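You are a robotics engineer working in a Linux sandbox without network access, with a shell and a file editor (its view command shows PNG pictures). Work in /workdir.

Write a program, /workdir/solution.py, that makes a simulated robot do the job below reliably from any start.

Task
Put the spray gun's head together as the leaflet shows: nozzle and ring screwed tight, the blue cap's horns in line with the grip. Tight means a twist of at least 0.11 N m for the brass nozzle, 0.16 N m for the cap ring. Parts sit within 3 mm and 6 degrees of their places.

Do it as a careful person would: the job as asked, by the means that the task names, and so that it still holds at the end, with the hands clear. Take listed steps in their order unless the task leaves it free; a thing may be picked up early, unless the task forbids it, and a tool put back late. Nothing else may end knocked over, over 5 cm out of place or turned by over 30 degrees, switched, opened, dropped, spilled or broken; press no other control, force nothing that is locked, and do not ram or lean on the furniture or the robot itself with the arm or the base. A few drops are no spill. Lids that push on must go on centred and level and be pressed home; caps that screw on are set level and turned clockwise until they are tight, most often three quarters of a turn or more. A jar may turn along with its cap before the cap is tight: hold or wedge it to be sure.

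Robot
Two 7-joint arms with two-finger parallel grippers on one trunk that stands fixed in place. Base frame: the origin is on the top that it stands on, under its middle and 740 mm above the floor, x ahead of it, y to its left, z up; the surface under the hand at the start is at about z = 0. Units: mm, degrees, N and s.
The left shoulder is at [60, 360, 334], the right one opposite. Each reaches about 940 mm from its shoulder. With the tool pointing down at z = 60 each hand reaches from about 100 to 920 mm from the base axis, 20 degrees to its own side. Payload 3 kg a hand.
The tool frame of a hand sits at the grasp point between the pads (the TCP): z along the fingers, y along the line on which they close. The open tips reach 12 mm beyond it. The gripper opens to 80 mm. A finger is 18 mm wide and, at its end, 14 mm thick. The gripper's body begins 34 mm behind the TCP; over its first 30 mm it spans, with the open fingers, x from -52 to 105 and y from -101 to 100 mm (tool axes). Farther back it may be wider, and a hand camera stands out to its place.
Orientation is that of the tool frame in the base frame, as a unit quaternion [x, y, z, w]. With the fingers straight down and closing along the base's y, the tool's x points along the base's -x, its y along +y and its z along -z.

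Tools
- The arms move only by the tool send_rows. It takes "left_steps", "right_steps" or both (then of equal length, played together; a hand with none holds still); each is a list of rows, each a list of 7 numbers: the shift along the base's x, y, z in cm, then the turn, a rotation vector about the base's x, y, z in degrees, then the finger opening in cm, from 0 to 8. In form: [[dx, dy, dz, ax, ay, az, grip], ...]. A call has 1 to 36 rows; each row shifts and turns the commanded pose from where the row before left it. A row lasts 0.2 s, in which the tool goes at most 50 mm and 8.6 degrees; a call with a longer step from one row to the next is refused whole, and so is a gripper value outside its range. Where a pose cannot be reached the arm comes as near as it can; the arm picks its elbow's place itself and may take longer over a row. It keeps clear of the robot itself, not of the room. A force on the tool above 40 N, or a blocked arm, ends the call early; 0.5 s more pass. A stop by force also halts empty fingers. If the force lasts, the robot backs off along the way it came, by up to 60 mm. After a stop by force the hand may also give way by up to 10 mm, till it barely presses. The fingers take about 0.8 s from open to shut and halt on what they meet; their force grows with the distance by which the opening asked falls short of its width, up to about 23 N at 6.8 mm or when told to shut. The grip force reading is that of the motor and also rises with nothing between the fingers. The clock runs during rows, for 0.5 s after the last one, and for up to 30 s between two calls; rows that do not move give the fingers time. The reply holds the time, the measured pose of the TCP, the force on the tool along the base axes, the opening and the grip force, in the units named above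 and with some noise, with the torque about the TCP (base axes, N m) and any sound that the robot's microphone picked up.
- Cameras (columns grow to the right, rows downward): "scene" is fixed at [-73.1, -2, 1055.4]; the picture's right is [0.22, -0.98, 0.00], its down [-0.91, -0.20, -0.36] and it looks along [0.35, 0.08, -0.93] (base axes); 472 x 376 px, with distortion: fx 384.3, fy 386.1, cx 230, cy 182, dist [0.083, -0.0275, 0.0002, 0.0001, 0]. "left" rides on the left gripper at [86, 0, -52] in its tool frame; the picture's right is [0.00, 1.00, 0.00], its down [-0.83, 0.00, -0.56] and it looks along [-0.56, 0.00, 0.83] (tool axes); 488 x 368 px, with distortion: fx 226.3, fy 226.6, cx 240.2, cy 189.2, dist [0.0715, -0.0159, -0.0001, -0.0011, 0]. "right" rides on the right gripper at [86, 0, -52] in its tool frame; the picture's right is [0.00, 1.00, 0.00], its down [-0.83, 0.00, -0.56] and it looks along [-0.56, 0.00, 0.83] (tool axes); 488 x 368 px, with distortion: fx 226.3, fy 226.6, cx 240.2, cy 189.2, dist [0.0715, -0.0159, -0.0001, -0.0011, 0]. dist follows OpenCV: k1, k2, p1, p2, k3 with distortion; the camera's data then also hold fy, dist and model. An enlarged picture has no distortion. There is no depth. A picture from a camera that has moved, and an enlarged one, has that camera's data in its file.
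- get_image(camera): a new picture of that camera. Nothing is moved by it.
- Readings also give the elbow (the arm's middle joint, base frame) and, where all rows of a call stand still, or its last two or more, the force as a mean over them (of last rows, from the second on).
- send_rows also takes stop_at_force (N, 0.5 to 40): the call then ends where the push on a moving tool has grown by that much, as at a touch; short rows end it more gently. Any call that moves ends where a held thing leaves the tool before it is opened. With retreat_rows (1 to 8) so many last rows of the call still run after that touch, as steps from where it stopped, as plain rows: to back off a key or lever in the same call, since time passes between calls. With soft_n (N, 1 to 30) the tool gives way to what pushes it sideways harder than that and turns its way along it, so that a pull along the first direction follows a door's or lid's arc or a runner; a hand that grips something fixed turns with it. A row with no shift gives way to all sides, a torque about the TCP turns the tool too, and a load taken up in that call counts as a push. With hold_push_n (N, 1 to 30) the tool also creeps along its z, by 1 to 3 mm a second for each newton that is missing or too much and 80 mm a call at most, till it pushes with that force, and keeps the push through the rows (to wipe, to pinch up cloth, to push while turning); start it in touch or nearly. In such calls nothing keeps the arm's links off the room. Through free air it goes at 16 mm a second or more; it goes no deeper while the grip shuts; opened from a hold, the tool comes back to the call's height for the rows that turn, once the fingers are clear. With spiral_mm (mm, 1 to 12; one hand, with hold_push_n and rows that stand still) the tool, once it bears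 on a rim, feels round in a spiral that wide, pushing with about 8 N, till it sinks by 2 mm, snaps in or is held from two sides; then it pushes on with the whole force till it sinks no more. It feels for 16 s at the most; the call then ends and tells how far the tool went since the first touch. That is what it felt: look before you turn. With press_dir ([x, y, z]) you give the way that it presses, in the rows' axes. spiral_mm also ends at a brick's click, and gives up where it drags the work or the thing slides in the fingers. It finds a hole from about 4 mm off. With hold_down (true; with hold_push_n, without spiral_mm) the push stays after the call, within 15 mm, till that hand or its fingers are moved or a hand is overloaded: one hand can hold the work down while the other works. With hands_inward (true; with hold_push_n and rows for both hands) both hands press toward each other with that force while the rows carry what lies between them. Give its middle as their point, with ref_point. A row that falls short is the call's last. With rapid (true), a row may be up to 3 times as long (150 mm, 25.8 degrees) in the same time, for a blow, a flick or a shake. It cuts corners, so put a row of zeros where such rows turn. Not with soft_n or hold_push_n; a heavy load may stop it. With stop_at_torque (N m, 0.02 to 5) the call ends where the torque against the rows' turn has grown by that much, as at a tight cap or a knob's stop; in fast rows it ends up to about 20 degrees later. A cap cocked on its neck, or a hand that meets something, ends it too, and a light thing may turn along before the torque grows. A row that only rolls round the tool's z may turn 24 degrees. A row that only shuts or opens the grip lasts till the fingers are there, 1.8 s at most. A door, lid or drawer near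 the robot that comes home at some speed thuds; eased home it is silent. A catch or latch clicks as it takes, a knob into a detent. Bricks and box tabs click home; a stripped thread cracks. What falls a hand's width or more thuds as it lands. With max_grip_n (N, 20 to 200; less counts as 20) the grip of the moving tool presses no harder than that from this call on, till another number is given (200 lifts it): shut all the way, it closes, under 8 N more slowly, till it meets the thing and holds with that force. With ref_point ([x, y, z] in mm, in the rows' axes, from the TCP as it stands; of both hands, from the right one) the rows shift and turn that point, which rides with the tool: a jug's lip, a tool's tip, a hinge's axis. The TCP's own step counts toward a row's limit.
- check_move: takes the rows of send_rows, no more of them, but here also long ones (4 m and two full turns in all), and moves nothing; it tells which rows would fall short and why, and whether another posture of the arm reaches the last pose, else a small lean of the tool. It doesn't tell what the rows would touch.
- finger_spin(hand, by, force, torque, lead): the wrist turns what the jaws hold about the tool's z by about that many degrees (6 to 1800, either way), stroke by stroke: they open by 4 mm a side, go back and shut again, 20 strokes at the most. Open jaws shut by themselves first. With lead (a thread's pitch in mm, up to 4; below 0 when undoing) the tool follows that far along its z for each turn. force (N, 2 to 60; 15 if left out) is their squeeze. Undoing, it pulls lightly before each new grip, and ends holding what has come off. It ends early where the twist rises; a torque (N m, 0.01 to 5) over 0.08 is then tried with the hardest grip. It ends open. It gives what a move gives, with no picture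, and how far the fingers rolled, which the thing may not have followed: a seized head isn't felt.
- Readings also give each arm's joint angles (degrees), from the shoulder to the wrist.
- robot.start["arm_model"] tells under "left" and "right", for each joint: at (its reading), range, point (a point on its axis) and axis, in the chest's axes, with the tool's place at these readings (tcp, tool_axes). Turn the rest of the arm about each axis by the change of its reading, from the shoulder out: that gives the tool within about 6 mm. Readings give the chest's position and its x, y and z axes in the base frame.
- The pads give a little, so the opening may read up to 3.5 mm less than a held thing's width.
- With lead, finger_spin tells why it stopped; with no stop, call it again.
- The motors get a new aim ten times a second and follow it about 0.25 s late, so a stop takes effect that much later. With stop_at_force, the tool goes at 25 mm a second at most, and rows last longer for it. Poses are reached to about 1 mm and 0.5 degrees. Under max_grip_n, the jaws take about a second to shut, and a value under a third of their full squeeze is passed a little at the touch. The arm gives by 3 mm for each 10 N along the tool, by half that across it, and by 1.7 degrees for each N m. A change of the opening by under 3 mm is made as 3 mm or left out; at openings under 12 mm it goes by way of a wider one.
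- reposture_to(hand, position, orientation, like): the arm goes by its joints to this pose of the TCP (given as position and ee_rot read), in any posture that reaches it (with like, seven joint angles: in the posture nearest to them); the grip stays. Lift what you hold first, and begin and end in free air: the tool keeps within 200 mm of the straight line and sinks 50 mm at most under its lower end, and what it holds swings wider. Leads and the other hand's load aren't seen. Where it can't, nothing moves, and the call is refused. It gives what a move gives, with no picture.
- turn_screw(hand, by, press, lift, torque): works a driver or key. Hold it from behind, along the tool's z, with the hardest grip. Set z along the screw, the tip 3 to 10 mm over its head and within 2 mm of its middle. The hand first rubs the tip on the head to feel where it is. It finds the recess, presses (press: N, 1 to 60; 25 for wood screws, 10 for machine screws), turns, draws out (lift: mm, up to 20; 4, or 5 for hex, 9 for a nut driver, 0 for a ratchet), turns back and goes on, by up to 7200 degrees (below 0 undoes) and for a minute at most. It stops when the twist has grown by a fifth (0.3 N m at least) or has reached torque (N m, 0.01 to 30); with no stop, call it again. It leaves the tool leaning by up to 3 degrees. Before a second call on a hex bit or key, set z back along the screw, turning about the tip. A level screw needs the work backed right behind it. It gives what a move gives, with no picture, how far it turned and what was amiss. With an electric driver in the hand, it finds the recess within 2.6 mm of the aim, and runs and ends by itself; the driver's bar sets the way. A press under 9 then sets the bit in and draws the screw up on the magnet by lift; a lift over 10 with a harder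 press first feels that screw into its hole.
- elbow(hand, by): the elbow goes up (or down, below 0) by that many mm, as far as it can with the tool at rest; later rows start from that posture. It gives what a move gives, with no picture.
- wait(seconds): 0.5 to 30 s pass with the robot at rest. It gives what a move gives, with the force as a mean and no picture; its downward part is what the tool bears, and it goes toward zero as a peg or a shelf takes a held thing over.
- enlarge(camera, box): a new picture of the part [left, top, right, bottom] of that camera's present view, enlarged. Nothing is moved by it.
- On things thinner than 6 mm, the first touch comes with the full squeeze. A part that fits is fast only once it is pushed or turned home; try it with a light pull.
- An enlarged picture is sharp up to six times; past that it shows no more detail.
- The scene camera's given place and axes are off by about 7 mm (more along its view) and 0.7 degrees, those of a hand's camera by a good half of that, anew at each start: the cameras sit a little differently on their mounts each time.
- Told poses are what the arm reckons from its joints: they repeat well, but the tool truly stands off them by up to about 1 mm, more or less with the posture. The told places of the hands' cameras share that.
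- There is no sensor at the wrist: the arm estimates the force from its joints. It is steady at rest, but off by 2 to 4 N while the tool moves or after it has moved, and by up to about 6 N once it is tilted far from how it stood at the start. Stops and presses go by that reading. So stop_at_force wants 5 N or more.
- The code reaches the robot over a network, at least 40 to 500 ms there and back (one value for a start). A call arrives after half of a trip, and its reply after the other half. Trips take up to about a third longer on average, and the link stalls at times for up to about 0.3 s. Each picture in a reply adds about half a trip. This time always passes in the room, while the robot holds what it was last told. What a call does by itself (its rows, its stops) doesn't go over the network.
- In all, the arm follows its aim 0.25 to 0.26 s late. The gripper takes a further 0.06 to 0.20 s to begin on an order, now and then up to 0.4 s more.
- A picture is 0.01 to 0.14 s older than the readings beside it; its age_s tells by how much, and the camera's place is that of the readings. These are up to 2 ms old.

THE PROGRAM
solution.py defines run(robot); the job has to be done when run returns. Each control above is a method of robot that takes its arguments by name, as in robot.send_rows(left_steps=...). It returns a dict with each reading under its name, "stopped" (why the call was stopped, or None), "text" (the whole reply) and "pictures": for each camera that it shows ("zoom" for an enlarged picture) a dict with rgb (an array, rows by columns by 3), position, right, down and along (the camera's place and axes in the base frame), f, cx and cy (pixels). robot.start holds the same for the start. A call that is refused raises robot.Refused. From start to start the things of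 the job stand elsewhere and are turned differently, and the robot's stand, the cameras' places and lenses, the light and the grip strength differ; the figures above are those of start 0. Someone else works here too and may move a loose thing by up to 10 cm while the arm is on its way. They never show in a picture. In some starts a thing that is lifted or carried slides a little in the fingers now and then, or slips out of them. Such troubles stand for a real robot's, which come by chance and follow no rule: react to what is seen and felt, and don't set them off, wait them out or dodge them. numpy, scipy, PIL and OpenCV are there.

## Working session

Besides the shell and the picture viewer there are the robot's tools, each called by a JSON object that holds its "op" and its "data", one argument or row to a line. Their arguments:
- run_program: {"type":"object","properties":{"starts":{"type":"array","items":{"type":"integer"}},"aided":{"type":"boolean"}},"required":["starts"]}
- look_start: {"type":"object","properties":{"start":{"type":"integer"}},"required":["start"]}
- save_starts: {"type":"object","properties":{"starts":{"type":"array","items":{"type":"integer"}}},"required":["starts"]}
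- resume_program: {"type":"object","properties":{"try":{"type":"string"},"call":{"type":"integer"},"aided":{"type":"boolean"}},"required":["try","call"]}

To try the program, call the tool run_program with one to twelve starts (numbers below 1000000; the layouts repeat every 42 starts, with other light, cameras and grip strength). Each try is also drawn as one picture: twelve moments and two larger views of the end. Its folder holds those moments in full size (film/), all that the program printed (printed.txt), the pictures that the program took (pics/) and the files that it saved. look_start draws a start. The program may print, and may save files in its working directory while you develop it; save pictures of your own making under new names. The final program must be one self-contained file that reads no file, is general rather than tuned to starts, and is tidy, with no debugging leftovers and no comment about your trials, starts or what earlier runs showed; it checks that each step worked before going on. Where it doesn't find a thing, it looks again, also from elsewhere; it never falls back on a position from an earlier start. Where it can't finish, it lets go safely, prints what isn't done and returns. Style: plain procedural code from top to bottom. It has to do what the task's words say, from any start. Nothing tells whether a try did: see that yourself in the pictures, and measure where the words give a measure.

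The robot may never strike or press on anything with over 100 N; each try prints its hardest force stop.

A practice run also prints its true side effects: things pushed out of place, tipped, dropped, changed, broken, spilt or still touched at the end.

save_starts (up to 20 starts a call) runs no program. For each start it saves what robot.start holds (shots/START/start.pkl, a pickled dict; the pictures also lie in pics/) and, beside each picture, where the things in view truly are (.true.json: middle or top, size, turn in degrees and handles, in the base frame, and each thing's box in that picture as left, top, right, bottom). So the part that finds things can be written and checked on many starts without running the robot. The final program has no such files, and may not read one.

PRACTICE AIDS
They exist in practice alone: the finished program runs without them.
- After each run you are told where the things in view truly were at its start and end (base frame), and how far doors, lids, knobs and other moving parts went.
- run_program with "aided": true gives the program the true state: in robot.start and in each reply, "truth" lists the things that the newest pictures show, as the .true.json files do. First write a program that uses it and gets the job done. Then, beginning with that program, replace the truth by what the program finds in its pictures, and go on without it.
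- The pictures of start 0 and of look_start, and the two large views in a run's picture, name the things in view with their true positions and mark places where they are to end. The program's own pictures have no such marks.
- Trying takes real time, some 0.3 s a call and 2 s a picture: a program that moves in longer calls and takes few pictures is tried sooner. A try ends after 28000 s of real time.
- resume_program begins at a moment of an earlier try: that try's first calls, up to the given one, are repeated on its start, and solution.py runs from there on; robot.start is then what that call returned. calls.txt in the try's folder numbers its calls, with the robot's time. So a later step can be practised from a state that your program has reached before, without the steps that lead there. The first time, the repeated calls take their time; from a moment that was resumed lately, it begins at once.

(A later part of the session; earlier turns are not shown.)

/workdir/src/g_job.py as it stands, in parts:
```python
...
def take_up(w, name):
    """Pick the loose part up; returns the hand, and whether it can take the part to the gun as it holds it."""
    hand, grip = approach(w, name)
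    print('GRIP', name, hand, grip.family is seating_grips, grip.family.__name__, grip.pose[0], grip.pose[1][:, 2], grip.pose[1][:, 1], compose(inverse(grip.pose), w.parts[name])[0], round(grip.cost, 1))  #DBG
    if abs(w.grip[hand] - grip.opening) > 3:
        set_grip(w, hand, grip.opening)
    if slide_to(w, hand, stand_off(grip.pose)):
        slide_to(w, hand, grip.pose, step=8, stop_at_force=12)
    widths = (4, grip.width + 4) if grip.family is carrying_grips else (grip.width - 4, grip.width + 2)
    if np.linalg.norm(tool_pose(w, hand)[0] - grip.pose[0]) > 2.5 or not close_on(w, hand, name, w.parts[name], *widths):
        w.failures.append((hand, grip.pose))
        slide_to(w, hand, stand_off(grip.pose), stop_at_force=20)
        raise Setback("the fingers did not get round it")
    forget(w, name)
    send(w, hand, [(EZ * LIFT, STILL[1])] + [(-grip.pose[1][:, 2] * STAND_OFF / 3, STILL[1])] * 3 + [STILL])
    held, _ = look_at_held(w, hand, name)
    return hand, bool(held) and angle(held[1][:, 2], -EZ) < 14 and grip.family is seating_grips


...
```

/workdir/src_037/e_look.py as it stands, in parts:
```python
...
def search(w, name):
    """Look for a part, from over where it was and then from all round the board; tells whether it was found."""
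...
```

```bash
cd /workdir && grep -n "" runs/037_start112/dbg.txt | sed -n '1,125p' | grep -v "CHECK\|board \[" | cut -c1-260
```

```text
1:  [1] 1.6 wait r {'seconds': 1} p[518.2, -97.7, 395.1] F[0.0, -0.1, -0.1] T[0.02, 0.01, 0.0] w80.0/0.0 q[25, -6, 5, 116, 0, 70, 29]  
2:  [8] 5.4 repost l  p[299.0, 561.1, 457.7] F[1.7, 2.5, 0.5] T[-0.08, 0.14, 0.01] w80.0/0.1 q[-41, -45, 0, 140, 0, 85, -40] dq1  
3:  [9] 7.0 repost r  p[334.0, -4.9, 449.8] F[0.4, -1.2, -1.3] T[0.07, 0.23, 0.04] w80.0/0.0 q[40, -6, 2, 108, 21, 102, 42] dq1  
4:   recognise seal [194.3 141.5   5.9] 3 [60. 51. 98.]
5:   recognise nozzle [201.4  14.6   9.7] 91 [ 67.  83. 100.]
6:   recognise baffle [350.5 323.   12.6] 0 [ 79.  75. 100.]
7:   recognise cap [403.7 133.1  27.9] 0 [ 70.  91. 100.]
8:   recognise ring [ 397.2 -237.6   17.3] 21 [77. 99. 89.]
9:SNAP 17 7.0
10:  [18] 17.5 send_r r  p[334.2, -5.0, 449.9] F[0.8, -0.9, -1.2] T[0.01, 0.26, 0.07] w33.2/0.1 q[40, -6, 2, 108, 21, 102, 42]  
11:  [19] 19.4 repost r  p[277.4, 141.7, 264.5] F[-0.9, 0.0, -0.8] T[-0.01, -0.09, 0.03] w33.2/0.0 q[48, 13, 20, 111, -2, 72, 70] dq1  
12:  [20] 21.2 repost r  p[194.4, 141.7, 63.7] F[-0.2, 0.0, -1.8] T[0.09, -0.07, 0.07] w33.2/0.0 q[45, 27, 27, 132, -28, 26, 80] dq1  
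13:   recognise seal [193.9 142.6   6.4] 1 [77. 65. 98.]
16:GRIP seal right True seating_grips [193.9 142.6  14.4] [ 0. -0. -1.] [-0.3  1.  -0. ] [ 0.   0.  12.5] 0.7
17:  [23] 23.4 send_r r  p[194.6, 142.5, 64.5] F[-0.4, -1.1, -0.6] T[0.09, -0.09, 0.06] w33.2/0.0 q[45, 27, 27, 131, -27, 27, 79]  
18:  [24] 26.0 send_r r {'stop_at_force': 12} p[194.2, 142.4, 14.2] F[0.8, 0.2, -1.0] T[-0.12, 0.08, 0.23] w33.2/0.1 q[50, 34, 21, 129, -33, 22, 83]  
19:  [25] 27.2 send_r r  p[194.2, 142.4, 14.3] F[0.9, 0.2, -0.9] T[-0.12, 0.08, 0.23] w18.0/31.1 q[50, 34, 21, 129, -33, 22, 83]  
20:  [26] 28.9 send_r r  p[193.9, 142.5, 79.8] F[0.6, -0.3, -1.2] T[-0.02, 0.06, 0.16] w18.0/30.9 q[44, 25, 28, 132, -25, 28, 78]  
21:   held seal [ 0.2 -0.  12.4] | [-0.   0.1 12.9] ax[-0.3  0.2] y165 0.70 | [-0.4  0.  13.1] ax[-0.1  0.3] y165 0.70
22:  [28] 31.5 repost r  p[201.5, 23.1, 187.3] F[-0.1, -1.0, -1.0] T[0.13, 0.17, -0.01] w18.0/31.2 q[49, -9, 23, 152, -2, 38, 57] dq5  
23:  [29] 32.8 repost r  p[261.4, 39.6, 211.8] F[0.3, -0.8, 0.1] T[0.04, 0.04, 0.2] w0.0/23.5 q[58, -6, 6, 145, -2, 41, 50] dq7 stopped (right hand): the held thing left the tool; the commanded pose is now the measured one ['heard: thud', 'stopped (right hand)
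24:  [30] 34.0 wait r {'seconds': 0.5} p[259.8, 40.0, 211.6] F[0.4, 0.1, -0.6] T[0.05, 0.04, 0.14] w0.0/23.9 q[58, -6, 6, 146, -2, 41, 50]  
25:The seal: it has slipped out of the fingers. Beginning again.
26:  [31] 35.4 send_r r  p[259.8, 39.9, 211.6] F[0.4, 0.1, -0.6] T[0.05, 0.03, 0.15] w31.9/0.1 q[58, -6, 6, 146, -2, 41, 50]  
27:SNAP 31 35.4
28:  [32] 37.6 repost r  p[307.7, 38.4, 359.9] F[0.2, -0.9, -1.9] T[0.06, 0.13, 0.1] w31.9/0.0 q[50, -2, -2, 117, 23, 88, 43] dq4  
29:   recognise seal [247.2  38.7  15.5] 1 [62. 53. 96.]
30:   recognise nozzle [201.5  15.3   9.3] 89 [ 63.  87. 100.]
31:   recognise baffle [350.8 323.7  12.3] 1 [ 79.  76. 100.]
32:   recognise cap [403.1 133.1  28. ] 4 [ 60.  94. 100.]
33:   recognise ring [ 397.7 -237.6   17. ] 21 [ 71. 100.  89.]
34:  [39] 54.4 repost r  p[266.7, 42.8, 259.7] F[0.1, 0.4, 0.1] T[-0.05, 0.02, 0.07] w31.9/0.1 q[62, 0, 14, 131, -37, 74, -20] dq21  
35:  [40] 56.1 repost r  p[206.8, 49.4, 60.8] F[-0.3, 0.2, 0.2] T[0.02, -0.04, 0.12] w31.9/0.0 q[90, 22, -8, 139, -63, 48, -26] dq3  
36:   recognise seal [248.3  39.1  16.9] 1 [73. 59. 91.]
39:GRIP seal right False turning_grips [241.8  40.8  25.7] [ 0.7 -0.2 -0.7] [-0.3 -1.  -0. ] [-4.7  0.  14.2] 6.4
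40:  [43] 64.2 send_r r  p[207.2, 50.3, 61.1] F[0.7, 0.5, -0.7] T[-0.04, 0.04, 0.12] w31.9/0.0 q[90, 22, -7, 139, -63, 48, -27]  
41:  [44] 67.1 send_r r {'stop_at_force': 12} p[240.2, 41.6, 27.5] F[-1.0, 1.2, 1.4] T[-0.08, -0.03, 0.07] w31.9/0.0 q[88, 27, -10, 137, -69, 44, -23] stopped in row 7 (right hand): the force on the tool changed by as much as was asked; the commanded pose now 
42:  [45] 68.2 send_r r  p[236.9, 42.5, 29.7] F[-2.9, -0.6, 4.8] T[0.01, 0.09, 0.13] w0.0/24.4 q[88, 27, -10, 138, -68, 44, -24] stopped in row 1 (right hand): the force on the tool passed its limit at 40 N (the readings are from after the stop); the commanded
43:  [46] 69.8 send_r r  p[236.8, 42.4, 29.7] F[-0.5, -0.1, 0.0] T[0.06, 0.07, 0.16] w31.0/0.1 q[88, 27, -10, 138, -68, 44, -24]  ['stops so far: 1, the hardest at 40 N']
44:  [47] 72.2 send_r r {'stop_at_force': 20} p[208.3, 49.5, 59.2] F[0.1, 1.2, -0.4] T[0.01, -0.01, -0.05] w31.0/0.2 q[89, 22, -7, 139, -63, 48, -26]  ['stops so far: 1, the hardest at 40 N']
45:The seal: the fingers did not get round it. Beginning again.
46:SNAP 47 72.2
47:  [48] 74.2 repost r  p[267.2, 41.2, 259.7] F[0.4, 1.1, 0.3] T[-0.01, 0.12, -0.07] w31.0/0.0 q[84, 0, -8, 132, -37, 73, -19] dq5  ['stops so far: 1, the hardest at 40 N']
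48:  [49] 76.5 repost r  p[301.0, 37.5, 359.7] F[0.0, -0.9, -1.9] T[-0.06, -0.03, -0.06] w31.0/0.0 q[48, -3, 0, 118, 24, 88, 43] dq2  ['stops so far: 1, the hardest at 40 N']
49:   recognise seal [250.3  36.7  15.3] 1 [67. 54. 97.]
50:   recognise nozzle [201.6  15.    9.4] 90 [ 63.  88. 100.]
51:   recognise baffle [351.  323.6  12.3] 0 [ 79.  76. 100.]
52:   recognise cap [397.4 130.   31.8] 22 [ 63.  97. 100.]
53:   recognise ring [ 397.9 -237.7   17.3] 21 [ 73. 100.  90.]
54:  [56] 93.0 repost r  p[205.0, 122.0, 191.0] F[-1.2, -1.6, -0.3] T[0.37, -0.11, -0.07] w31.0/0.0 q[89, 10, -17, 127, 9, 55, 74] dq3  ['stops so far: 1, the hardest at 40 N']
55:  [57] 95.0 repost r  p[225.5, 37.0, 70.7] F[0.2, -0.5, -0.4] T[0.0, 0.08, 0.05] w31.0/0.1 q[125, 22, -50, 153, -5, 8, 83] dq0  ['stops so far: 1, the hardest at 40 N']
56:   recognise seal [249.2  38.   14.9] 0 [76. 71. 90.]
59:GRIP seal right False turning_grips [244.2  38.   24.7] [ 0.5 -0.  -0.9] [-0.  1. -0.] [ 2.  0. 15.] 3.6
60:  [60] 102.9 send_r r  p[221.7, 37.7, 69.5] F[-0.7, 0.0, -0.6] T[0.18, -0.08, 0.03] w31.0/0.0 q[140, 31, -59, 154, -6, 6, 91]  ['stops so far: 1, the hardest at 40 N']
61:  [61] 105.6 send_r r {'stop_at_force': 12} p[243.6, 37.7, 24.6] F[0.6, -0.2, 0.1] T[0.09, 0.05, 0.24] w31.0/0.1 q[126, 38, -48, 150, -5, 0, 91]  ['stops so far: 1, the hardest at 40 N']
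62:  [62] 106.8 send_r r  p[243.7, 37.8, 24.5] F[0.8, -0.4, 0.1] T[0.14, 0.09, 0.28] w17.7/30.9 q[126, 38, -48, 150, -5, 0, 91]  ['stops so far: 1, the hardest at 40 N']
63:  [63] 108.5 send_r r  p[221.2, 37.8, 83.9] F[-0.4, 0.4, -1.3] T[0.08, -0.09, 0.09] w17.7/31.1 q[144, 29, -63, 154, -6, 10, 90]  ['stops so far: 1, the hardest at 40 N']
64:   held seal [ 1.6  0.  15.1] | [ 2.3  0.2 15.6] ax[-28.8  -0. ] y-150 0.72 | [ 0.1  0.  17.8] ax[-32.7  -0.4] y-149 0.70
65:SNAP 64 108.5
66:  [65] 114.9 repost r  p[227.2, 66.4, 130.6] F[-1.4, 0.5, -0.8] T[0.07, -0.2, -0.04] w17.7/31.6 q[134, 15, -59, 144, -17, 30, 49] dq1  ['stops so far: 1, the hardest at 40 N']
67:  [66] 116.8 repost r  p[219.5, 112.0, 129.2] F[0.6, -0.5, -1.1] T[0.15, -0.04, 0.09] w17.7/31.2 q[97, 15, -23, 133, -6, 40, 2] dq1  ['stops so far: 1, the hardest at 40 N']
68:  [67] 118.8 repost r  p[209.3, 170.5, 180.3] F[0.0, -1.5, -1.0] T[0.18, -0.06, 0.01] w17.7/30.9 q[63, 15, 10, 122, 5, 48, -46] dq1  ['stops so far: 1, the hardest at 40 N']
69:  [68] 120.7 repost r  p[258.9, 255.0, 114.5] F[-0.5, -2.6, -1.5] T[0.2, 0.03, 0.01] w17.7/30.7 q[36, 39, 34, 108, 5, 37, -90] dq1  ['stops so far: 1, the hardest at 40 N']
70:  [69] 121.7 repost r  p[258.3, 254.6, 73.9] F[0.1, -2.0, -0.5] T[0.19, -0.07, 0.03] w17.7/31.5 q[38, 43, 33, 107, 4, 33, -90] dq1  ['stops so far: 1, the hardest at 40 N']
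71:   held seal [ 1.6  0.  15.1] | [ 2.6  0.1 15.7] ax[-29.7  -0.3] y-150 0.81 | [ 1.5  0.1 17.1] ax[-33.2  -0.2] y-150 0.82
72:  [71] 124.7 send_r r {'stop_at_force': 7} p[259.5, 254.7, 25.8] F[0.3, -0.9, 0.1] T[0.06, -0.02, 0.05] w17.7/30.7 q[39, 50, 31, 105, 2, 30, -92]  ['stops so far: 1, the hardest at 40 N']
73:DOWN seal [255.9 256.7  10.4] 6.8780193479092695
74:  [72] 125.7 send_r r  p[259.4, 254.7, 25.8] F[0.3, -1.0, -0.2] T[0.03, -0.01, 0.07] w32.5/0.1 q[39, 50, 31, 105, 2, 30, -92]  ['stops so far: 1, the hardest at 40 N']
75:  [73] 126.9 wait r {'seconds': 0.5} p[259.4, 254.7, 25.8] F[0.2, -1.1, -0.1] T[0.03, -0.02, 0.06] w32.5/0.1 q[39, 50, 31, 105, 2, 30, -92]  ['stops so far: 1, the hardest at 40 N']
76:  [74] 128.5 send_r r  p[258.8, 254.8, 75.8] F[0.0, -0.9, -1.4] T[-0.03, 0.07, 0.11] w32.5/0.2 q[36, 44, 34, 107, 3, 33, -91]  ['stops so far: 1, the hardest at 40 N']
77:   recognise seal [254.7 255.9  15.2] 0 [83. 61. 87.]
79:  [76] 132.0 repost l  p[382.4, 388.3, 537.9] F[-0.5, 1.5, 0.2] T[-0.13, -0.15, -0.06] w80.0/0.1 q[-4, -40, 0, 125, 0, 95, -40] dq1  ['stops so far: 1, the hardest at 40 N']
80:  [77] 133.9 repost r  p[242.6, 252.2, 179.9] F[-0.2, -0.7, -0.7] T[0.22, 0.0, 0.06] w32.5/0.1 q[28, 36, 47, 105, -16, 51, -131] dq1  ['stops so far: 1, the hardest at 40 N']
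81:  [78] 135.7 repost r  p[254.3, 256.3, 73.1] F[0.1, 0.3, -0.3] T[0.09, -0.02, 0.16] w32.5/0.1 q[32, 50, 45, 102, -46, 49, -171] dq0  ['stops so far: 1, the hardest at 40 N']
82:   recognise seal [256.  238.9  18.4] 90 [11.  0.  0.]
83:The seal: it is not where it was seen. Beginning again.
84:SNAP 79 135.7
85:  [80] 138.6 repost r  p[502.2, 36.2, 260.3] F[0.2, -0.3, -0.4] T[-0.01, 0.12, 0.04] w32.5/0.0 q[11, 19, 38, 108, -28, 66, -144] dq1  ['stops so far: 1, the hardest at 40 N']
86:  [81] 141.5 repost r  p[524.9, -365.6, 386.6] F[0.1, -0.8, -1.0] T[0.07, 0.13, -0.01] w32.5/0.1 q[-14, -13, 19, 124, -14, 76, -92] dq0  ['stops so far: 1, the hardest at 40 N']
87:  [82] 144.3 repost r  p[299.7, -560.7, 458.3] F[0.3, -0.7, -0.5] T[0.06, 0.0, 0.01] w32.5/0.0 q[-40, -45, 0, 140, 0, 85, -40] dq0  ['stops so far: 1, the hardest at 40 N']
88:  [83] 146.7 repost l  p[305.4, 196.0, 357.8] F[0.2, -0.3, 1.1] T[0.15, -0.04, -0.2] w80.0/0.0 q[27, -27, -2, 140, 12, 96, 24] dq1  ['stops so far: 1, the hardest at 40 N']
89:   recognise seal [ 288.1 -220.6   18.5] 46 [ 4.  0. 45.]
90:   recognise seal [ 212.  -214.6   18.6] 97 [33.  8. 39.]
91:   recognise seal [ 271.4 -222.1   18.5] 46 [17.  0. 69.]
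92:   recognise seal [ 317.3 -238.9    6.9] 17 [6. 0. 7.]
93:   recognise seal [255.7 205.9  15.9] 3 [64. 56. 93.]
94:   recognise nozzle [202.7  17.4   8.9] 88 [ 71.  88. 100.]
95:   recognise baffle [350.  325.5  13.1] 1 [77. 69. 99.]
96:   recognise cap [404.  136.7  27. ] 0 [ 70.  89. 100.]
97:   recognise ring [ 399.1 -233.8   16.3] 21 [ 70. 100.  89.]
98:  [94] 158.4 repost l  p[366.0, 379.1, 402.9] F[0.5, -1.9, 0.9] T[0.18, 0.05, -0.19] w80.0/0.0 q[-6, -36, -2, 140, 6, 90, -8] dq0  ['stops so far: 1, the hardest at 40 N']
99:  [95] 160.3 repost l  p[299.0, 561.0, 457.8] F[0.5, -0.2, -0.4] T[-0.01, 0.05, -0.18] w80.0/0.0 q[-41, -45, 0, 140, 0, 85, -40] dq1  ['stops so far: 1, the hardest at 40 N']
100:  [96] 163.7 repost r  p[537.4, -244.8, 337.7] F[0.1, -0.2, -1.5] T[-0.01, 0.01, 0.03] w32.5/0.0 q[5, -9, 10, 128, -6, 62, -63] dq0  ['stops so far: 1, the hardest at 40 N']
101:  [97] 166.6 repost r  p[254.8, 205.5, 129.8] F[0.4, 0.1, -0.6] T[0.08, -0.02, 0.1] w32.5/0.1 q[52, 26, 20, 117, -14, 39, -85] dq0  ['stops so far: 1, the hardest at 40 N']
102:  [98] 167.8 repost r  p[254.6, 206.0, 74.1] F[-0.8, -1.2, 0.1] T[0.21, -0.11, 0.07] w32.5/0.1 q[53, 33, 18, 116, -17, 34, -82] dq1  ['stops so far: 1, the hardest at 40 N']
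103:   recognise seal [258.5 203.6  15.6] 1 [81. 47. 99.]
106:GRIP seal right True seating_grips [252.7 205.2  23.6] [ 0. -0. -1.] [-0.3 -1.   0. ] [ 6.   0.  12.5] 2.8
107:  [101] 170.5 send_r r  p[253.1, 204.9, 73.8] F[-0.2, -0.2, -0.6] T[0.19, -0.09, 0.03] w32.5/0.0 q[53, 33, 18, 116, -17, 33, -82]  ['stops so far: 1, the hardest at 40 N']
108:  [102] 173.2 send_r r {'stop_at_force': 12} p[253.1, 204.9, 23.4] F[0.0, -1.1, 0.0] T[0.07, -0.07, 0.14] w32.5/0.0 q[55, 39, 15, 114, -20, 30, -80]  ['stops so far: 1, the hardest at 40 N']
109:  [103] 174.5 send_r r  p[253.1, 204.8, 23.3] F[0.0, -1.0, 0.1] T[0.08, -0.07, 0.14] w17.4/31.3 q[55, 39, 15, 114, -20, 30, -80]  ['stops so far: 1, the hardest at 40 N']
110:  [104] 176.1 send_r r  p[253.2, 204.6, 89.2] F[0.4, -0.7, -2.0] T[0.15, 0.11, 0.04] w17.4/30.9 q[52, 31, 19, 116, -17, 36, -82]  ['stops so far: 1, the hardest at 40 N']
111:   held seal [ 5.4  0.  12.3] | [ 5.   0.1 13. ] ax[-0.   0.4] y-105 0.64 | [ 3.6  0.  13.9] ax[1.  0.4] y-105 0.68
112:  [106] 178.3 repost r  p[344.4, 264.6, 126.5] F[0.1, -1.1, -0.7] T[0.17, 0.03, 0.09] w17.4/31.3 q[53, 34, 13, 112, 7, 14, -64] dq2  ['stops so far: 1, the hardest at 40 N']
113:  [107] 180.6 repost r  p[304.6, 43.3, 228.7] F[-0.3, -0.2, -1.0] T[0.07, 0.01, 0.05] w17.4/31.2 q[55, -4, 4, 141, 0, 44, -126] dq4  ['stops so far: 1, the hardest at 40 N']
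114:   held seal [ 5.4  0.  12.3] | [ 5.3  0.1 12.9] ax[0.2 0. ] y-105 0.54 | [ 4.3  0.1 13.6] ax[ 0.8 -0. ] y-105 0.54
115:   head [311.   44.7 149.5] [2.1 0.7 0.2] 0.71
116:  [109] 182.5 send_r r  p[306.2, 43.8, 194.1] F[-0.1, -0.2, -1.3] T[0.0, 0.07, 0.11] w17.4/30.6 q[55, 0, 4, 142, 0, 38, -126]  ['stops so far: 1, the hardest at 40 N']
117:   held seal [ 5.4  0.  12.3] | [ 5.3  0.1 12.9] ax[0.2 0.2] y-105 0.51 | [ 2.6  0.  14.6] ax[2.  0.4] y-105 0.54
118:   head [311.1  44.5 149.5] [ 0.1 -0.3 -0. ] 0.67
119:  [111] 184.1 send_r r  p[306.2, 43.8, 193.0] F[1.0, -0.3, -0.6] T[0.08, 0.11, 0.09] w17.4/31.4 q[55, 0, 4, 142, 0, 39, -126]  ['stops so far: 1, the hardest at 40 N']
120:  [112] 186.8 send_r r {'stop_at_force': 6} p[306.9, 45.0, 163.2] F[0.9, 0.0, -0.3] T[0.02, 0.11, 0.12] w17.4/31.0 q[55, 4, 4, 142, -1, 34, -125] stopped in row 9 (right hand): the force on the tool changed by as much as was asked; the commanded pose now l
121:  [113] 187.9 wait r {'seconds': 0.5} p[306.8, 44.9, 163.4] F[3.7, 2.5, -1.4] T[0.13, 0.09, 0.11] w17.4/31.1 q[55, 4, 4, 142, -1, 34, -125]  ['stops so far: 1, the hardest at 40 N']
122:LEVEL seal [1.  0.8 1.1]
123:LEVEL seal [1.  0.8 1.1]
124:  [114] 189.4 send_r r  p[306.9, 44.9, 163.2] F[0.1, -1.2, -0.9] T[0.12, -0.02, 0.09] w28.5/0.0 q[55, 4, 4, 142, -1, 34, -125]  ['stops so far: 1, the hardest at 40 N']
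125:SNAP 114 189.4
```

```bash
cd /workdir && cat > t39.py <<'E'
import glob,re,sys,numpy as np
for d in sorted(sum([glob.glob(f'runs/{r}_*') for r in sys.argv[1:]],[])):
    try: L=open(d+'/dbg.txt').read().split('\n')
    except: continue
    for i,l in enumerate(L):
        if l.startswith('GRIP'):
            goal=np.array([float(x) for x in re.search(r'\[([^\]]*)\]',l).group(1).split()])
            for j in range(i+1,min(i+5,len(L))):
                if "'stop_at_force': 12" in L[j]:
                    p=np.array(eval(re.search(r' p\[([^\]]*)\]',L[j]).group(1)))
                    if 'stopped' in L[j] or 'did not get round' in ''.join(L[j:j+6]): print(d[5:],l[5:150],'|',(p-goal).round(1),'STOP' if 'stopped' in L[j] else '',re.search(r'F\[[^\]]*\]',L[j]).group(0),re.search(r' w[\d.]+/',L[j+1]).group(0) if ' w' in L[j+1] else '','FAIL' if 'did not get round' in ''.join(L[j:j+6]) else 'ok')
E
python3 t39.py 031 032 033 034 035 036 037 | cut -c1-250; cat runs/03[1-7]_*/dbg.txt | grep -c ^GRIP
```

```text
035_start25 ring left False turning_grips [414.  -54.5  28.5] [-0.4  0.1 -0.9] [0.3 1.  0. ] [-13.5  -0.   15.8] 3.7 | [-0.3 -1.  -0.1]  F[0.6, -3.0, 1.0]  w0.0/ FAIL
035_start37 cap left False turning_grips [248.9  14.7  31.3] [ 0.7  0.2 -0.7] [ 0.3 -1.   0. ] [-15.7   0.   -3.8] 17.7 | [-1.8 -1.5  2.5] STOP F[-1.0, -2.7, 0.7]  w35.1/ FAIL
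035_start44 cap left False turning_grips [ 149.8 -255.4   17.3] [-0.3 -0.1 -1. ] [ 0.3 -1.   0. ] [ 3.9  0.  16.6] 0.3 | [ 5.8  0.9 17.9]  F[0.6, 0.0, 0.6]  w41.4/ FAIL
035_start53 baffle right True seating_grips [279.7 191.2  21.8] [-0.  0. -1.] [ 0.5 -0.9 -0. ] [ 0.  -0.  12.5] 0.9 | [ 0.  -0.1  0.3]  F[-0.3, -0.7, 2.8]  w36.2/ FAIL
035_start63 seal left False turning_grips [210.1 332.9  21.4] [-0.6 -0.3 -0.8] [-0.2  1.  -0.2] [-10.4   0.    9.2] 5.9 | [3.4 2.  5.1]  F[-0.1, 1.4, 0.7]  w32.9/ FAIL
035_start63 seal left False turning_grips [210.  333.1  21.3] [-0.6 -0.3 -0.8] [-0.2  1.  -0.2] [-10.4  -0.    9.2] 6.0 | [4.1 1.8 5.6]  F[-0.1, 2.2, 2.3]  w32.9/ FAIL
035_start63 seal left False turning_grips [210.1 333.3  21.4] [-0.6 -0.3 -0.8] [-0.2  1.  -0.2] [-10.4  -0.    9.2] 5.9 | [4.  2.1 4.8]  F[-0.4, 1.6, 0.9]  w32.9/ FAIL
035_start68 nozzle left False turning_grips [ 150.2 -196.5   19. ] [ 0.1 -0.2 -1. ] [ 0.8 -0.6  0.2] [-3.7  0.  10.3] 7.3 | [-0.5  0.2  0.3] STOP F[2.4, 1.2, 2.7]  w18.3/ ok
037_start112 seal right False turning_grips [241.8  40.8  25.7] [ 0.7 -0.2 -0.7] [-0.3 -1.  -0. ] [-4.7  0.  14.2] 6.4 | [-1.6  0.8  1.8] STOP F[-1.0, 1.2, 1.4]  w0.0/ FAIL
037_start116 seal right False turning_grips [239.1 314.1  24. ] [-0.3  0.1 -1. ] [-0.3 -1.  -0. ] [ 7.4  0.  12.8] 1.8 | [-0.1  0.1 -0.4]  F[-1.6, 2.0, 1.5]  w0.0/ FAIL
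037_start129 nozzle left False carrying_grips [ 237.5 -257.8   20.2] [-0.2  0.1 -1. ] [ 0.8 -0.5 -0.2] [  6.9 -10.6  14. ] 12.6 | [0.2 0.4 0.2]  F[1.0, -1.1, -1.2]  w1.5/ FAIL
369
```

```bash
cd /workdir && for s in 112 126 114; do echo == $s; grep -A4 "finger " runs/037_start$s/dbg.txt | grep "finger \|TRUTH\|on gun" | sed 's/q\[[^]]*\]//' | cut -c1-420 | head -18; done
```

```text
== 112
  [200] 428.6 finger r {'by': 1800, 'force': 15, 'torque': 0.13, 'lead': 1.0} p[310.9, 45.6, 172.5] F[0.4, -0.4, -0.9] T[0.09, -0.06, 0.15] w29.4/0.1   ['stops so far: 1, the hardest at 40 N', 'fingers rolled: 1050.0', 'strokes: 7']
  [207] 458.1 finger r {'by': 1800, 'force': 15, 'torque': 0.13, 'lead': 1.0} p[311.0, 45.2, 173.0] F[0.6, -0.6, -0.8] T[0.17, -0.02, 0.08] w29.4/0.1  the twist at the wrist rose to the torque asked for ['stops so far: 1, the hardest at 40 N', 'fingers rolled: 63.0', 'strokes: 2', 'stopped: the twist at the wrist rose to the torque asked for']
   on gun nozzle [-0.1 -0.   8.9] [ 0.2  0.1 -0. ] 0.83 0.82
  [213] 479.9 finger r {'by': 90, 'force': 15, 'torque': 0.18, 'lead': 1.0} p[310.7, 44.8, 172.3] F[0.3, -0.8, -0.3] T[0.24, 0.08, 0.11] w29.8/0.0   ['stops so far: 1, the hardest at 40 N', 'fingers rolled: 90.0', 'strokes: 3']
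   on gun nozzle [0.  0.1 9.2] [ 0.2 -0.2  0. ] 0.72 0.82
  [219] 509.3 finger r {'by': 90, 'force': 15, 'torque': 0.18, 'lead': 1.0} p[311.1, 45.3, 173.7] F[0.2, 0.3, -0.9] T[0.09, 0.03, -0.04] w30.7/0.1   ['stops so far: 1, the hardest at 40 N', 'fingers rolled: 90.0', 'strokes: 3']
   on gun nozzle [0.1 0.1 8.8] [ 0.1 -0.3 -0. ] 0.66 0.84
  [225] 550.9 finger r {'by': 90, 'force': 15, 'torque': 0.18, 'lead': 1.0} p[309.5, 46.4, 172.1] F[0.9, -1.1, -0.6] T[0.22, 0.06, -0.01] w29.8/0.1   ['stops so far: 1, the hardest at 40 N', 'fingers rolled: 90.0', 'strokes: 4']
   on gun nozzle [ 0.1 -0.   8.8] [-0.2 -0.3  0. ] 0.69 0.85
  [303] 742.3 finger r {'by': 1800, 'force': 15, 'torque': 0.19, 'lead': 1.5} p[311.0, 45.1, 164.2] F[0.3, 0.2, 0.1] T[-0.03, 0.15, 0.11] w67.6/0.1  the twist at the wrist rose to the torque asked for ['stops so far: 1, the hardest at 40 N', 'fingers rolled: 1072.0', 'strokes: 8', 'stopped: the twist at the wrist rose to the torque asked for']
   on gun ring [-0.   0.3 -5.6] [ 0.1 -0.1  0. ] 0.61 0.55
  [309] 761.9 finger r {'by': 90, 'force': 15, 'torque': 0.27, 'lead': 1.5} p[310.6, 44.0, 164.7] F[0.2, -2.3, -0.3] T[0.14, -0.09, 0.13] w64.5/0.2  the twist at the wrist rose to the torque asked for ['stops so far: 1, the hardest at 40 N', 'fingers rolled: 2.0', 'strokes: 2', 'stopped: the twist at the wrist rose to the torque asked for']
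   on gun ring [-0.1  0.2 -5.7] [0. 0. 0.] 0.65 0.54
== 126
  [124] 261.9 finger l {'by': 1800, 'force': 15, 'torque': 0.13, 'lead': 1.0} p[259.9, 95.2, 171.2] F[-0.6, -1.9, 1.0] T[0.27, -0.16, 0.07] w30.3/0.1   ['fingers rolled: 1010.0', 'strokes: 7']
   on gun nozzle [0.  0.  9.4] [ 0.2 -0.1 -0. ] 0.71 0.84
  [130] 291.5 finger l {'by': 1800, 'force': 15, 'torque': 0.13, 'lead': 1.0} p[259.8, 95.0, 172.2] F[2.5, -2.2, 0.9] T[0.33, -0.07, 0.13] w29.3/0.1  the twist at the wrist rose to the torque asked for ['fingers rolled: 109.0', 'strokes: 3', 'stopped: the twist at the wrist rose to the torque asked for']
   on gun nozzle [-0.   0.   9.1] [-0.   0.1 -0. ] 0.72 0.86
  [136] 305.4 finger l {'by': 90, 'force': 15, 'torque': 0.18, 'lead': 1.0} p[259.6, 95.4, 172.2] F[0.5, -1.0, 1.5] T[0.05, -0.12, -0.03] w30.0/0.1   ['fingers rolled: 90.0', 'strokes: 2']
   on gun nozzle [-0.   0.1  8.9] [ 0.2 -0.  -0. ] 0.75 0.83
  [142] 330.4 finger l {'by': 90, 'force': 15, 'torque': 0.18, 'lead': 1.0} p[259.4, 95.3, 172.2] F[0.2, -1.0, 0.2] T[0.11, -0.23, 0.17] w31.0/0.1   ['fingers rolled: 90.0', 'strokes: 2']
   on gun nozzle [0. 0. 9.] [ 0.2  0.1 -0. ] 0.83 0.85
  [148] 350.0 finger l {'by': 90, 'force': 15, 'torque': 0.18, 'lead': 1.0} p[259.6, 95.1, 171.3] F[0.7, -1.0, -0.9] T[0.12, -0.12, 0.18] w30.9/0.0   ['fingers rolled: 90.0', 'strokes: 2']
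   on gun nozzle [-0.   0.1  8.9] [ 0.2 -0.1 -0. ] 0.75 0.83
  [255] 588.6 finger l {'by': 1800, 'force': 15, 'torque': 0.19, 'lead': 1.5} p[260.0, 95.0, 163.0] F[-0.8, -0.4, -0.4] T[0.15, -0.45, -0.08] w64.5/0.1   ['fingers rolled: 1010.0', 'strokes: 7']
   on gun ring [ 0.1  0.2 -5.4] [ 0.2 -0.1 -0. ] 0.71 0.53
  [261] 618.5 finger l {'by': 1800, 'force': 15, 'torque': 0.19, 'lead': 1.5} p[259.6, 95.1, 163.4] F[0.3, -2.0, 1.0] T[0.33, -0.22, -0.04] w64.9/0.1  the twist at the wrist rose to the torque asked for ['fingers rolled: 42.0', 'strokes: 2', 'stopped: the twist at the wrist rose to the torque asked for']
   on gun ring [ 0.1  0.1 -5.3] [-0.3 -0.  -0. ] 0.81 0.54
  [267] 637.3 finger l {'by': 90, 'force': 15, 'torque': 0.27, 'lead': 1.5} p[259.5, 92.9, 164.0] F[1.8, -1.3, 0.7] T[0.17, -0.04, 0.05] w66.3/0.1  the twist at the wrist rose to the torque asked for ['fingers rolled: 1.0', 'strokes: 2', 'stopped: the twist at the wrist rose to the torque asked for']
   on gun ring [ 0.1  0.1 -5.3] [-0.2  0.1 -0. ] 0.8 0.58
== 114
  [141] 308.9 finger l {'by': 1800, 'force': 15, 'torque': 0.13, 'lead': 1.0} p[310.4, -5.4, 172.9] F[-0.6, 0.3, -0.9] T[-0.11, 0.01, -0.05] w29.3/0.0   ['fingers rolled: 940.0', 'strokes: 6']
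   on gun nozzle [-0.  -0.   9.6] [ 0.1  0.1 -0. ] 0.84 0.85
  [147] 337.7 finger l {'by': 1800, 'force': 15, 'torque': 0.13, 'lead': 1.0} p[310.2, -4.8, 171.4] F[-0.1, -1.2, 0.1] T[0.16, 0.11, -0.01] w29.8/0.0  the twist at the wrist rose to the torque asked for ['fingers rolled: 129.0', 'strokes: 3', 'stopped: the twist at the wrist rose to the torque asked for']
   on gun nozzle [-0.1  0.1  9. ] [-0.1  0.1  0. ] 0.8 0.88
  [153] 359.9 finger l {'by': 90, 'force': 15, 'torque': 0.18, 'lead': 1.0} p[310.2, -5.5, 172.7] F[-0.9, 0.6, -0.6] T[-0.09, 0.03, 0.01] w30.5/0.0   ['fingers rolled: 90.0', 'strokes: 3']
   on gun nozzle [-0.   0.   9.2] [ 0.3 -0.1 -0. ] 0.84 0.83
  [159] 386.1 finger l {'by': 90, 'force': 15, 'torque': 0.18, 'lead': 1.0} p[309.9, -4.6, 172.3] F[-0.5, 0.6, 0.4] T[-0.11, 0.04, -0.07] w29.3/0.1  the twist at the wrist rose to the torque asked for ['fingers rolled: 52.0', 'strokes: 2', 'stopped: the twist at the wrist rose to the torque asked for']
   on gun nozzle [ 0.  -0.   9.3] [ 0.   0.1 -0. ] 0.73 0.87
  [240] 581.9 finger l {'by': 1800, 'force': 15, 'torque': 0.19, 'lead': 1.5} p[309.9, -4.4, 162.5] F[-1.0, 0.6, 0.3] T[-0.09, -0.06, 0.1] w67.6/0.1  the twist at the wrist rose to the torque asked for ['fingers rolled: 1062.0', 'strokes: 8', 'stopped: the twist at the wrist rose to the torque asked for']
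   on gun ring [-0.1  0.4 -5.3] [-0.2  0.2 -0. ] 0.73 0.49
  [246] 601.2 finger l {'by': 90, 'force': 15, 'torque': 0.27, 'lead': 1.5} p[309.3, -4.7, 164.1] F[0.3, -0.3, -1.1] T[-0.12, 0.15, -0.02] w65.8/0.0  the twist at the wrist rose to the torque asked for ['fingers rolled: 2.0', 'strokes: 2', 'stopped: the twist at the wrist rose to the torque asked for']
   on gun ring [ 0.   0.2 -5.2] [-0.1  0.2 -0. ] 0.7 0.52
```

```bash
cd /workdir && sed -i 's/- grip.pose\[0\]) > 2.5 or not close_on/- grip.pose[0]) > 1.9 or not close_on/' src/g_job.py && grep -n "> 1.9 or not close_on" src/g_job.py && ./mk.sh e0.py False
```

```text
62:    if np.linalg.norm(tool_pose(w, hand)[0] - grip.pose[0]) > 1.9 or not close_on(w, hand, name, w.parts[name], *widths):
```

{"op": "run_program", "data": {
  "starts": [115,118,119,120,121,122,123,124,125,128,130,131],
  "aided": true
}}

```text
start 115: the program ran to its end; ended at 608 s after 263 calls; force stops 0; side effects: none; picture: runs/038_start115/film.png
truly, at the start (base frame, mm): nozzle seal middle [159.0, 213.0, 10.0], turned 27.0 degrees; air baffle middle [155.0, 77.0, 10.0], turned -36.0 degrees; air cap middle [257.0, -208.0, 27.0], turned -25.0 degrees; brass nozzle middle [198.0, -148.0, 18.0], turned 35.0 degrees; cap ring middle [219.0, -274.0, 20.0], turned 116.0 degrees; spray gun leaflet middle [531.0, -10.0, 133.0], turned -85.0 degrees
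truly, at the end (base frame, mm): nozzle seal middle [260.0, -5.0, 153.0], turned -7.0 degrees; air baffle middle [260.0, -6.0, 154.0], turned -161.0 degrees; air cap middle [260.0, -5.0, 176.0], turned -90.0 degrees; brass nozzle middle [260.0, -5.0, 170.0], turned -88.0 degrees; cap ring middle [260.0, -5.0, 154.0], turned 18.0 degrees

start 118: the program ran to its end; ended at 740 s after 272 calls; force stops 0; side effects: none; picture: runs/038_start118/film.png
truly, at the start (base frame, mm): nozzle seal middle [219.0, 201.0, 14.0], turned 129.0 degrees; air baffle middle [320.0, 371.0, 14.0], turned 167.0 degrees; air cap middle [327.0, -66.0, 27.0], turned -74.0 degrees; brass nozzle middle [260.0, -43.0, 18.0], turned -119.0 degrees; cap ring middle [198.0, -82.0, 16.0], turned -175.0 degrees; spray gun leaflet middle [608.0, 95.0, 133.0], turned -95.0 degrees; spray gun middle [310.0, 113.0, 93.0], turned -90.0 degrees
truly, at the end (base frame, mm): air cap middle [310.0, 96.0, 176.0], turned 90.0 degrees; brass nozzle middle [310.0, 95.0, 170.0], turned -75.0 degrees; cap ring middle [310.0, 95.0, 154.0], turned 106.0 degrees

start 119: the program ran to its end; ended at 581 s after 227 calls; force stops 0; side effects: none; picture: runs/038_start119/film.png
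truly, at the start (base frame, mm): nozzle seal middle [136.0, 156.0, 5.0], turned -4.0 degrees; air baffle middle [453.0, 103.0, 11.0], turned 31.0 degrees; air cap middle [211.0, -281.0, 23.0], turned 58.0 degrees; brass nozzle middle [409.0, -300.0, 9.0], turned 69.0 degrees; cap ring middle [351.0, -274.0, 20.0], turned -23.0 degrees; spray gun leaflet middle [607.0, 16.0, 133.0], turned -92.0 degrees; spray gun middle [310.0, 13.0, 93.0], turned -90.0 degrees; spray gun work board middle [330.0, 0.0, 5.0], turned -90.0 degrees
truly, at the end (base frame, mm): nozzle seal middle [310.0, -5.0, 153.0], turned -49.0 degrees; air baffle middle [309.0, -6.0, 154.0], turned 55.0 degrees; air cap middle [310.0, -5.0, 176.0], turned 92.0 degrees; brass nozzle middle [310.0, -5.0, 170.0], turned 60.0 degrees; cap ring middle [310.0, -5.0, 154.0], turned -10.0 degrees

start 120: the program ran to its end; ended at 503 s after 201 calls; force stops 0; side effects: none; picture: runs/038_start120/film.png
truly, at the start (base frame, mm): nozzle seal middle [223.0, 198.0, 14.0], turned -132.0 degrees; air baffle middle [376.0, 188.0, 14.0], turned -54.0 degrees; air cap middle [383.0, -254.0, 27.0], turned 12.0 degrees; brass nozzle middle [288.0, -283.0, 18.0], turned -2.0 degrees; cap ring middle [220.0, -270.0, 17.0], turned 177.0 degrees; spray gun leaflet middle [593.0, -77.0, 133.0], turned -88.0 degrees; spray gun middle [310.0, 13.0, 93.0], turned -90.0 degrees; spray gun work board middle [330.0, 0.0, 5.0], turned -90.0 degrees
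truly, at the end (base frame, mm): nozzle seal middle [309.0, -5.0, 153.0], turned 157.0 degrees; air baffle middle [310.0, -5.0, 154.0], turned -64.0 degrees; air cap middle [309.0, -5.0, 176.0], turned -91.0 degrees; brass nozzle middle [310.0, -5.0, 170.0], turned -69.0 degrees; cap ring middle [310.0, -5.0, 154.0], turned 159.0 degrees

start 121: the program ran to its end; ended at 490 s after 199 calls; force stops 0; side effects: none; picture: runs/038_start121/film.png
truly, at the start (base frame, mm): nozzle seal middle [121.0, 138.0, 5.0], turned -75.0 degrees; air baffle middle [224.0, -104.0, 14.0], turned 165.0 degrees; air cap middle [198.0, 19.0, 22.0], turned 118.0 degrees; brass nozzle middle [251.0, -205.0, 18.0], turned -25.0 degrees; cap ring middle [453.0, 30.0, 17.0], turned 81.0 degrees; spray gun leaflet middle [598.0, -109.0, 133.0], turned -88.0 degrees; spray gun middle [310.0, -37.0, 93.0], turned -90.0 degrees
truly, at the end (base frame, mm): air cap middle [310.0, -55.0, 176.0], turned -90.0 degrees; brass nozzle middle [310.0, -55.0, 170.0], turned -119.0 degrees; cap ring middle [310.0, -55.0, 154.0], turned 34.0 degrees

start 122: the program ran to its end; ended at 625 s after 253 calls; force stops 0; side effects: none; picture: runs/038_start122/film.png
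truly, at the start (base frame, mm): nozzle seal middle [133.0, 157.0, 5.0], turned -129.0 degrees; air baffle middle [253.0, 357.0, 5.0], turned -3.0 degrees; air cap middle [397.0, -148.0, 27.0], turned -77.0 degrees; brass nozzle middle [230.0, -49.0, 18.0], turned 45.0 degrees; cap ring middle [219.0, -197.0, 20.0], turned 47.0 degrees; spray gun leaflet middle [567.0, -14.0, 133.0], turned -89.0 degrees; spray gun middle [310.0, 63.0, 93.0], turned -90.0 degrees
truly, at the end (base frame, mm): air cap middle [309.0, 45.0, 176.0], turned -92.0 degrees; brass nozzle middle [310.0, 45.0, 170.0], turned -127.0 degrees; cap ring middle [310.0, 45.0, 154.0], turned 97.0 degrees

start 123: the program ran to its end; ended at 516 s after 206 calls; force stops 0; side effects: none; picture: runs/038_start123/film.png
truly, at the start (base frame, mm): nozzle seal middle [145.0, 100.0, 5.0], turned 84.0 degrees; air baffle middle [373.0, 36.0, 14.0], turned -161.0 degrees; air cap middle [225.0, -254.0, 27.0], turned -35.0 degrees; brass nozzle middle [182.0, -144.0, 18.0], turned 144.0 degrees; cap ring middle [366.0, -266.0, 20.0], turned -45.0 degrees; spray gun leaflet middle [557.0, -103.0, 133.0], turned -94.0 degrees; spray gun middle [260.0, 13.0, 93.0], turned -90.0 degrees
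truly, at the end (base frame, mm): nozzle seal middle [261.0, -5.0, 153.0], turned 24.0 degrees; air baffle middle [261.0, -5.0, 154.0], turned 179.0 degrees; air cap middle [261.0, -5.0, 176.0], turned 91.0 degrees; brass nozzle middle [261.0, -5.0, 170.0], turned -121.0 degrees; cap ring middle [261.0, -5.0, 154.0], turned -43.0 degrees

start 124: the program ran to its end; ended at 723 s after 332 calls; force stops 0; side effects: none; picture: runs/038_start124/film.png
truly, at the start (base frame, mm): nozzle seal middle [178.0, 204.0, 5.0], turned -92.0 degrees; air baffle middle [410.0, 10.0, 14.0], turned -136.0 degrees; air cap middle [417.0, -95.0, 27.0], turned -38.0 degrees; brass nozzle middle [198.0, -72.0, 9.0], turned 124.0 degrees; cap ring middle [222.0, -169.0, 20.0], turned -3.0 degrees; spray gun leaflet middle [592.0, 45.0, 133.0], turned -82.0 degrees
truly, at the end (base frame, mm): air cap middle [310.0, 44.0, 176.0], turned -88.0 degrees; brass nozzle middle [310.0, 45.0, 170.0], turned -165.0 degrees; cap ring middle [310.0, 45.0, 154.0], turned -48.0 degrees

start 125: the program ran to its end; ended at 609 s after 251 calls; force stops 0; side effects: none; picture: runs/038_start125/film.png
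truly, at the start (base frame, mm): nozzle seal middle [27.0, 161.0, 5.0], turned -86.0 degrees; air baffle middle [305.0, 114.0, 14.0], turned 167.0 degrees; air cap middle [318.0, -250.0, 27.0], turned -136.0 degrees; brass nozzle middle [299.0, -104.0, 18.0], turned -165.0 degrees; cap ring middle [109.0, -74.0, 18.0], turned -65.0 degrees; spray gun leaflet middle [486.0, -134.0, 133.0], turned -91.0 degrees
truly, at the end (base frame, mm): air cap middle [209.0, -5.0, 176.0], turned 91.0 degrees; brass nozzle middle [210.0, -5.0, 170.0], turned -89.0 degrees; cap ring middle [210.0, -5.0, 154.0], turned 9.0 degrees

start 128: the program ran to its end; ended at 451 s after 254 calls; force stops 0; side effects: none; picture: runs/038_start128/film.png
truly, at the start (base frame, mm): nozzle seal middle [126.0, 217.0, 5.0], turned -78.0 degrees; air baffle middle [276.0, 334.0, 12.0], turned -31.0 degrees; air cap middle [150.0, -254.0, 18.0], turned -1.0 degrees; brass nozzle middle [316.0, -118.0, 18.0], turned 134.0 degrees; cap ring middle [348.0, -259.0, 11.0], turned 174.0 degrees; spray gun leaflet middle [537.0, 93.0, 133.0], turned -93.0 degrees
truly, at the end (base frame, mm): nozzle seal middle [260.0, 45.0, 154.0], turned -119.0 degrees; air cap middle [150.0, -254.0, 18.0], turned -1.0 degrees; brass nozzle middle [291.0, -59.0, 18.0], turned 150.0 degrees; cap ring middle [348.0, -259.0, 11.0], turned 174.0 degrees; spray gun middle [260.0, 63.0, 93.0], turned -90.0 degrees; spray gun work board middle [280.0, 50.0, 5.0], turned -90.0 degrees

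start 130: the program ran to its end; ended at 677 s after 307 calls; force stops 0; side effects: none; picture: runs/038_start130/film.png
truly, at the start (base frame, mm): nozzle seal middle [202.0, 281.0, 5.0], turned -33.0 degrees; air baffle middle [212.0, 57.0, 13.0], turned -158.0 degrees; air cap middle [306.0, -129.0, 27.0], turned 154.0 degrees; brass nozzle middle [187.0, -138.0, 9.0], turned -133.0 degrees; cap ring middle [404.0, 43.0, 20.0], turned 152.0 degrees; spray gun leaflet middle [569.0, 39.0, 133.0], turned -93.0 degrees
truly, at the end (base frame, mm): nozzle seal middle [310.0, 95.0, 153.0], turned 66.0 degrees; air baffle middle [309.0, 94.0, 154.0], turned 70.0 degrees; air cap middle [310.0, 94.0, 176.0], turned -92.0 degrees; brass nozzle middle [310.0, 95.0, 170.0], turned -77.0 degrees; cap ring middle [310.0, 95.0, 154.0], turned 163.0 degrees

start 131: the program ran to its end; ended at 524 s after 240 calls; force stops 0; side effects: none; picture: runs/038_start131/film.png
truly, at the start (base frame, mm): nozzle seal middle [253.0, 224.0, 14.0], turned 139.0 degrees; air baffle middle [371.0, 278.0, 14.0], turned 126.0 degrees; air cap middle [196.0, 25.0, 18.0], turned 30.0 degrees; brass nozzle middle [413.0, -215.0, 18.0], turned -18.0 degrees; cap ring middle [225.0, -171.0, 20.0], turned -48.0 degrees; spray gun leaflet middle [598.0, 20.0, 133.0], turned -94.0 degrees
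truly, at the end (base frame, mm): air cap middle [310.0, -5.0, 176.0], turned 89.0 degrees; brass nozzle middle [310.0, -5.0, 170.0], turned 179.0 degrees; cap ring middle [310.0, -5.0, 154.0], turned -72.0 degrees
```

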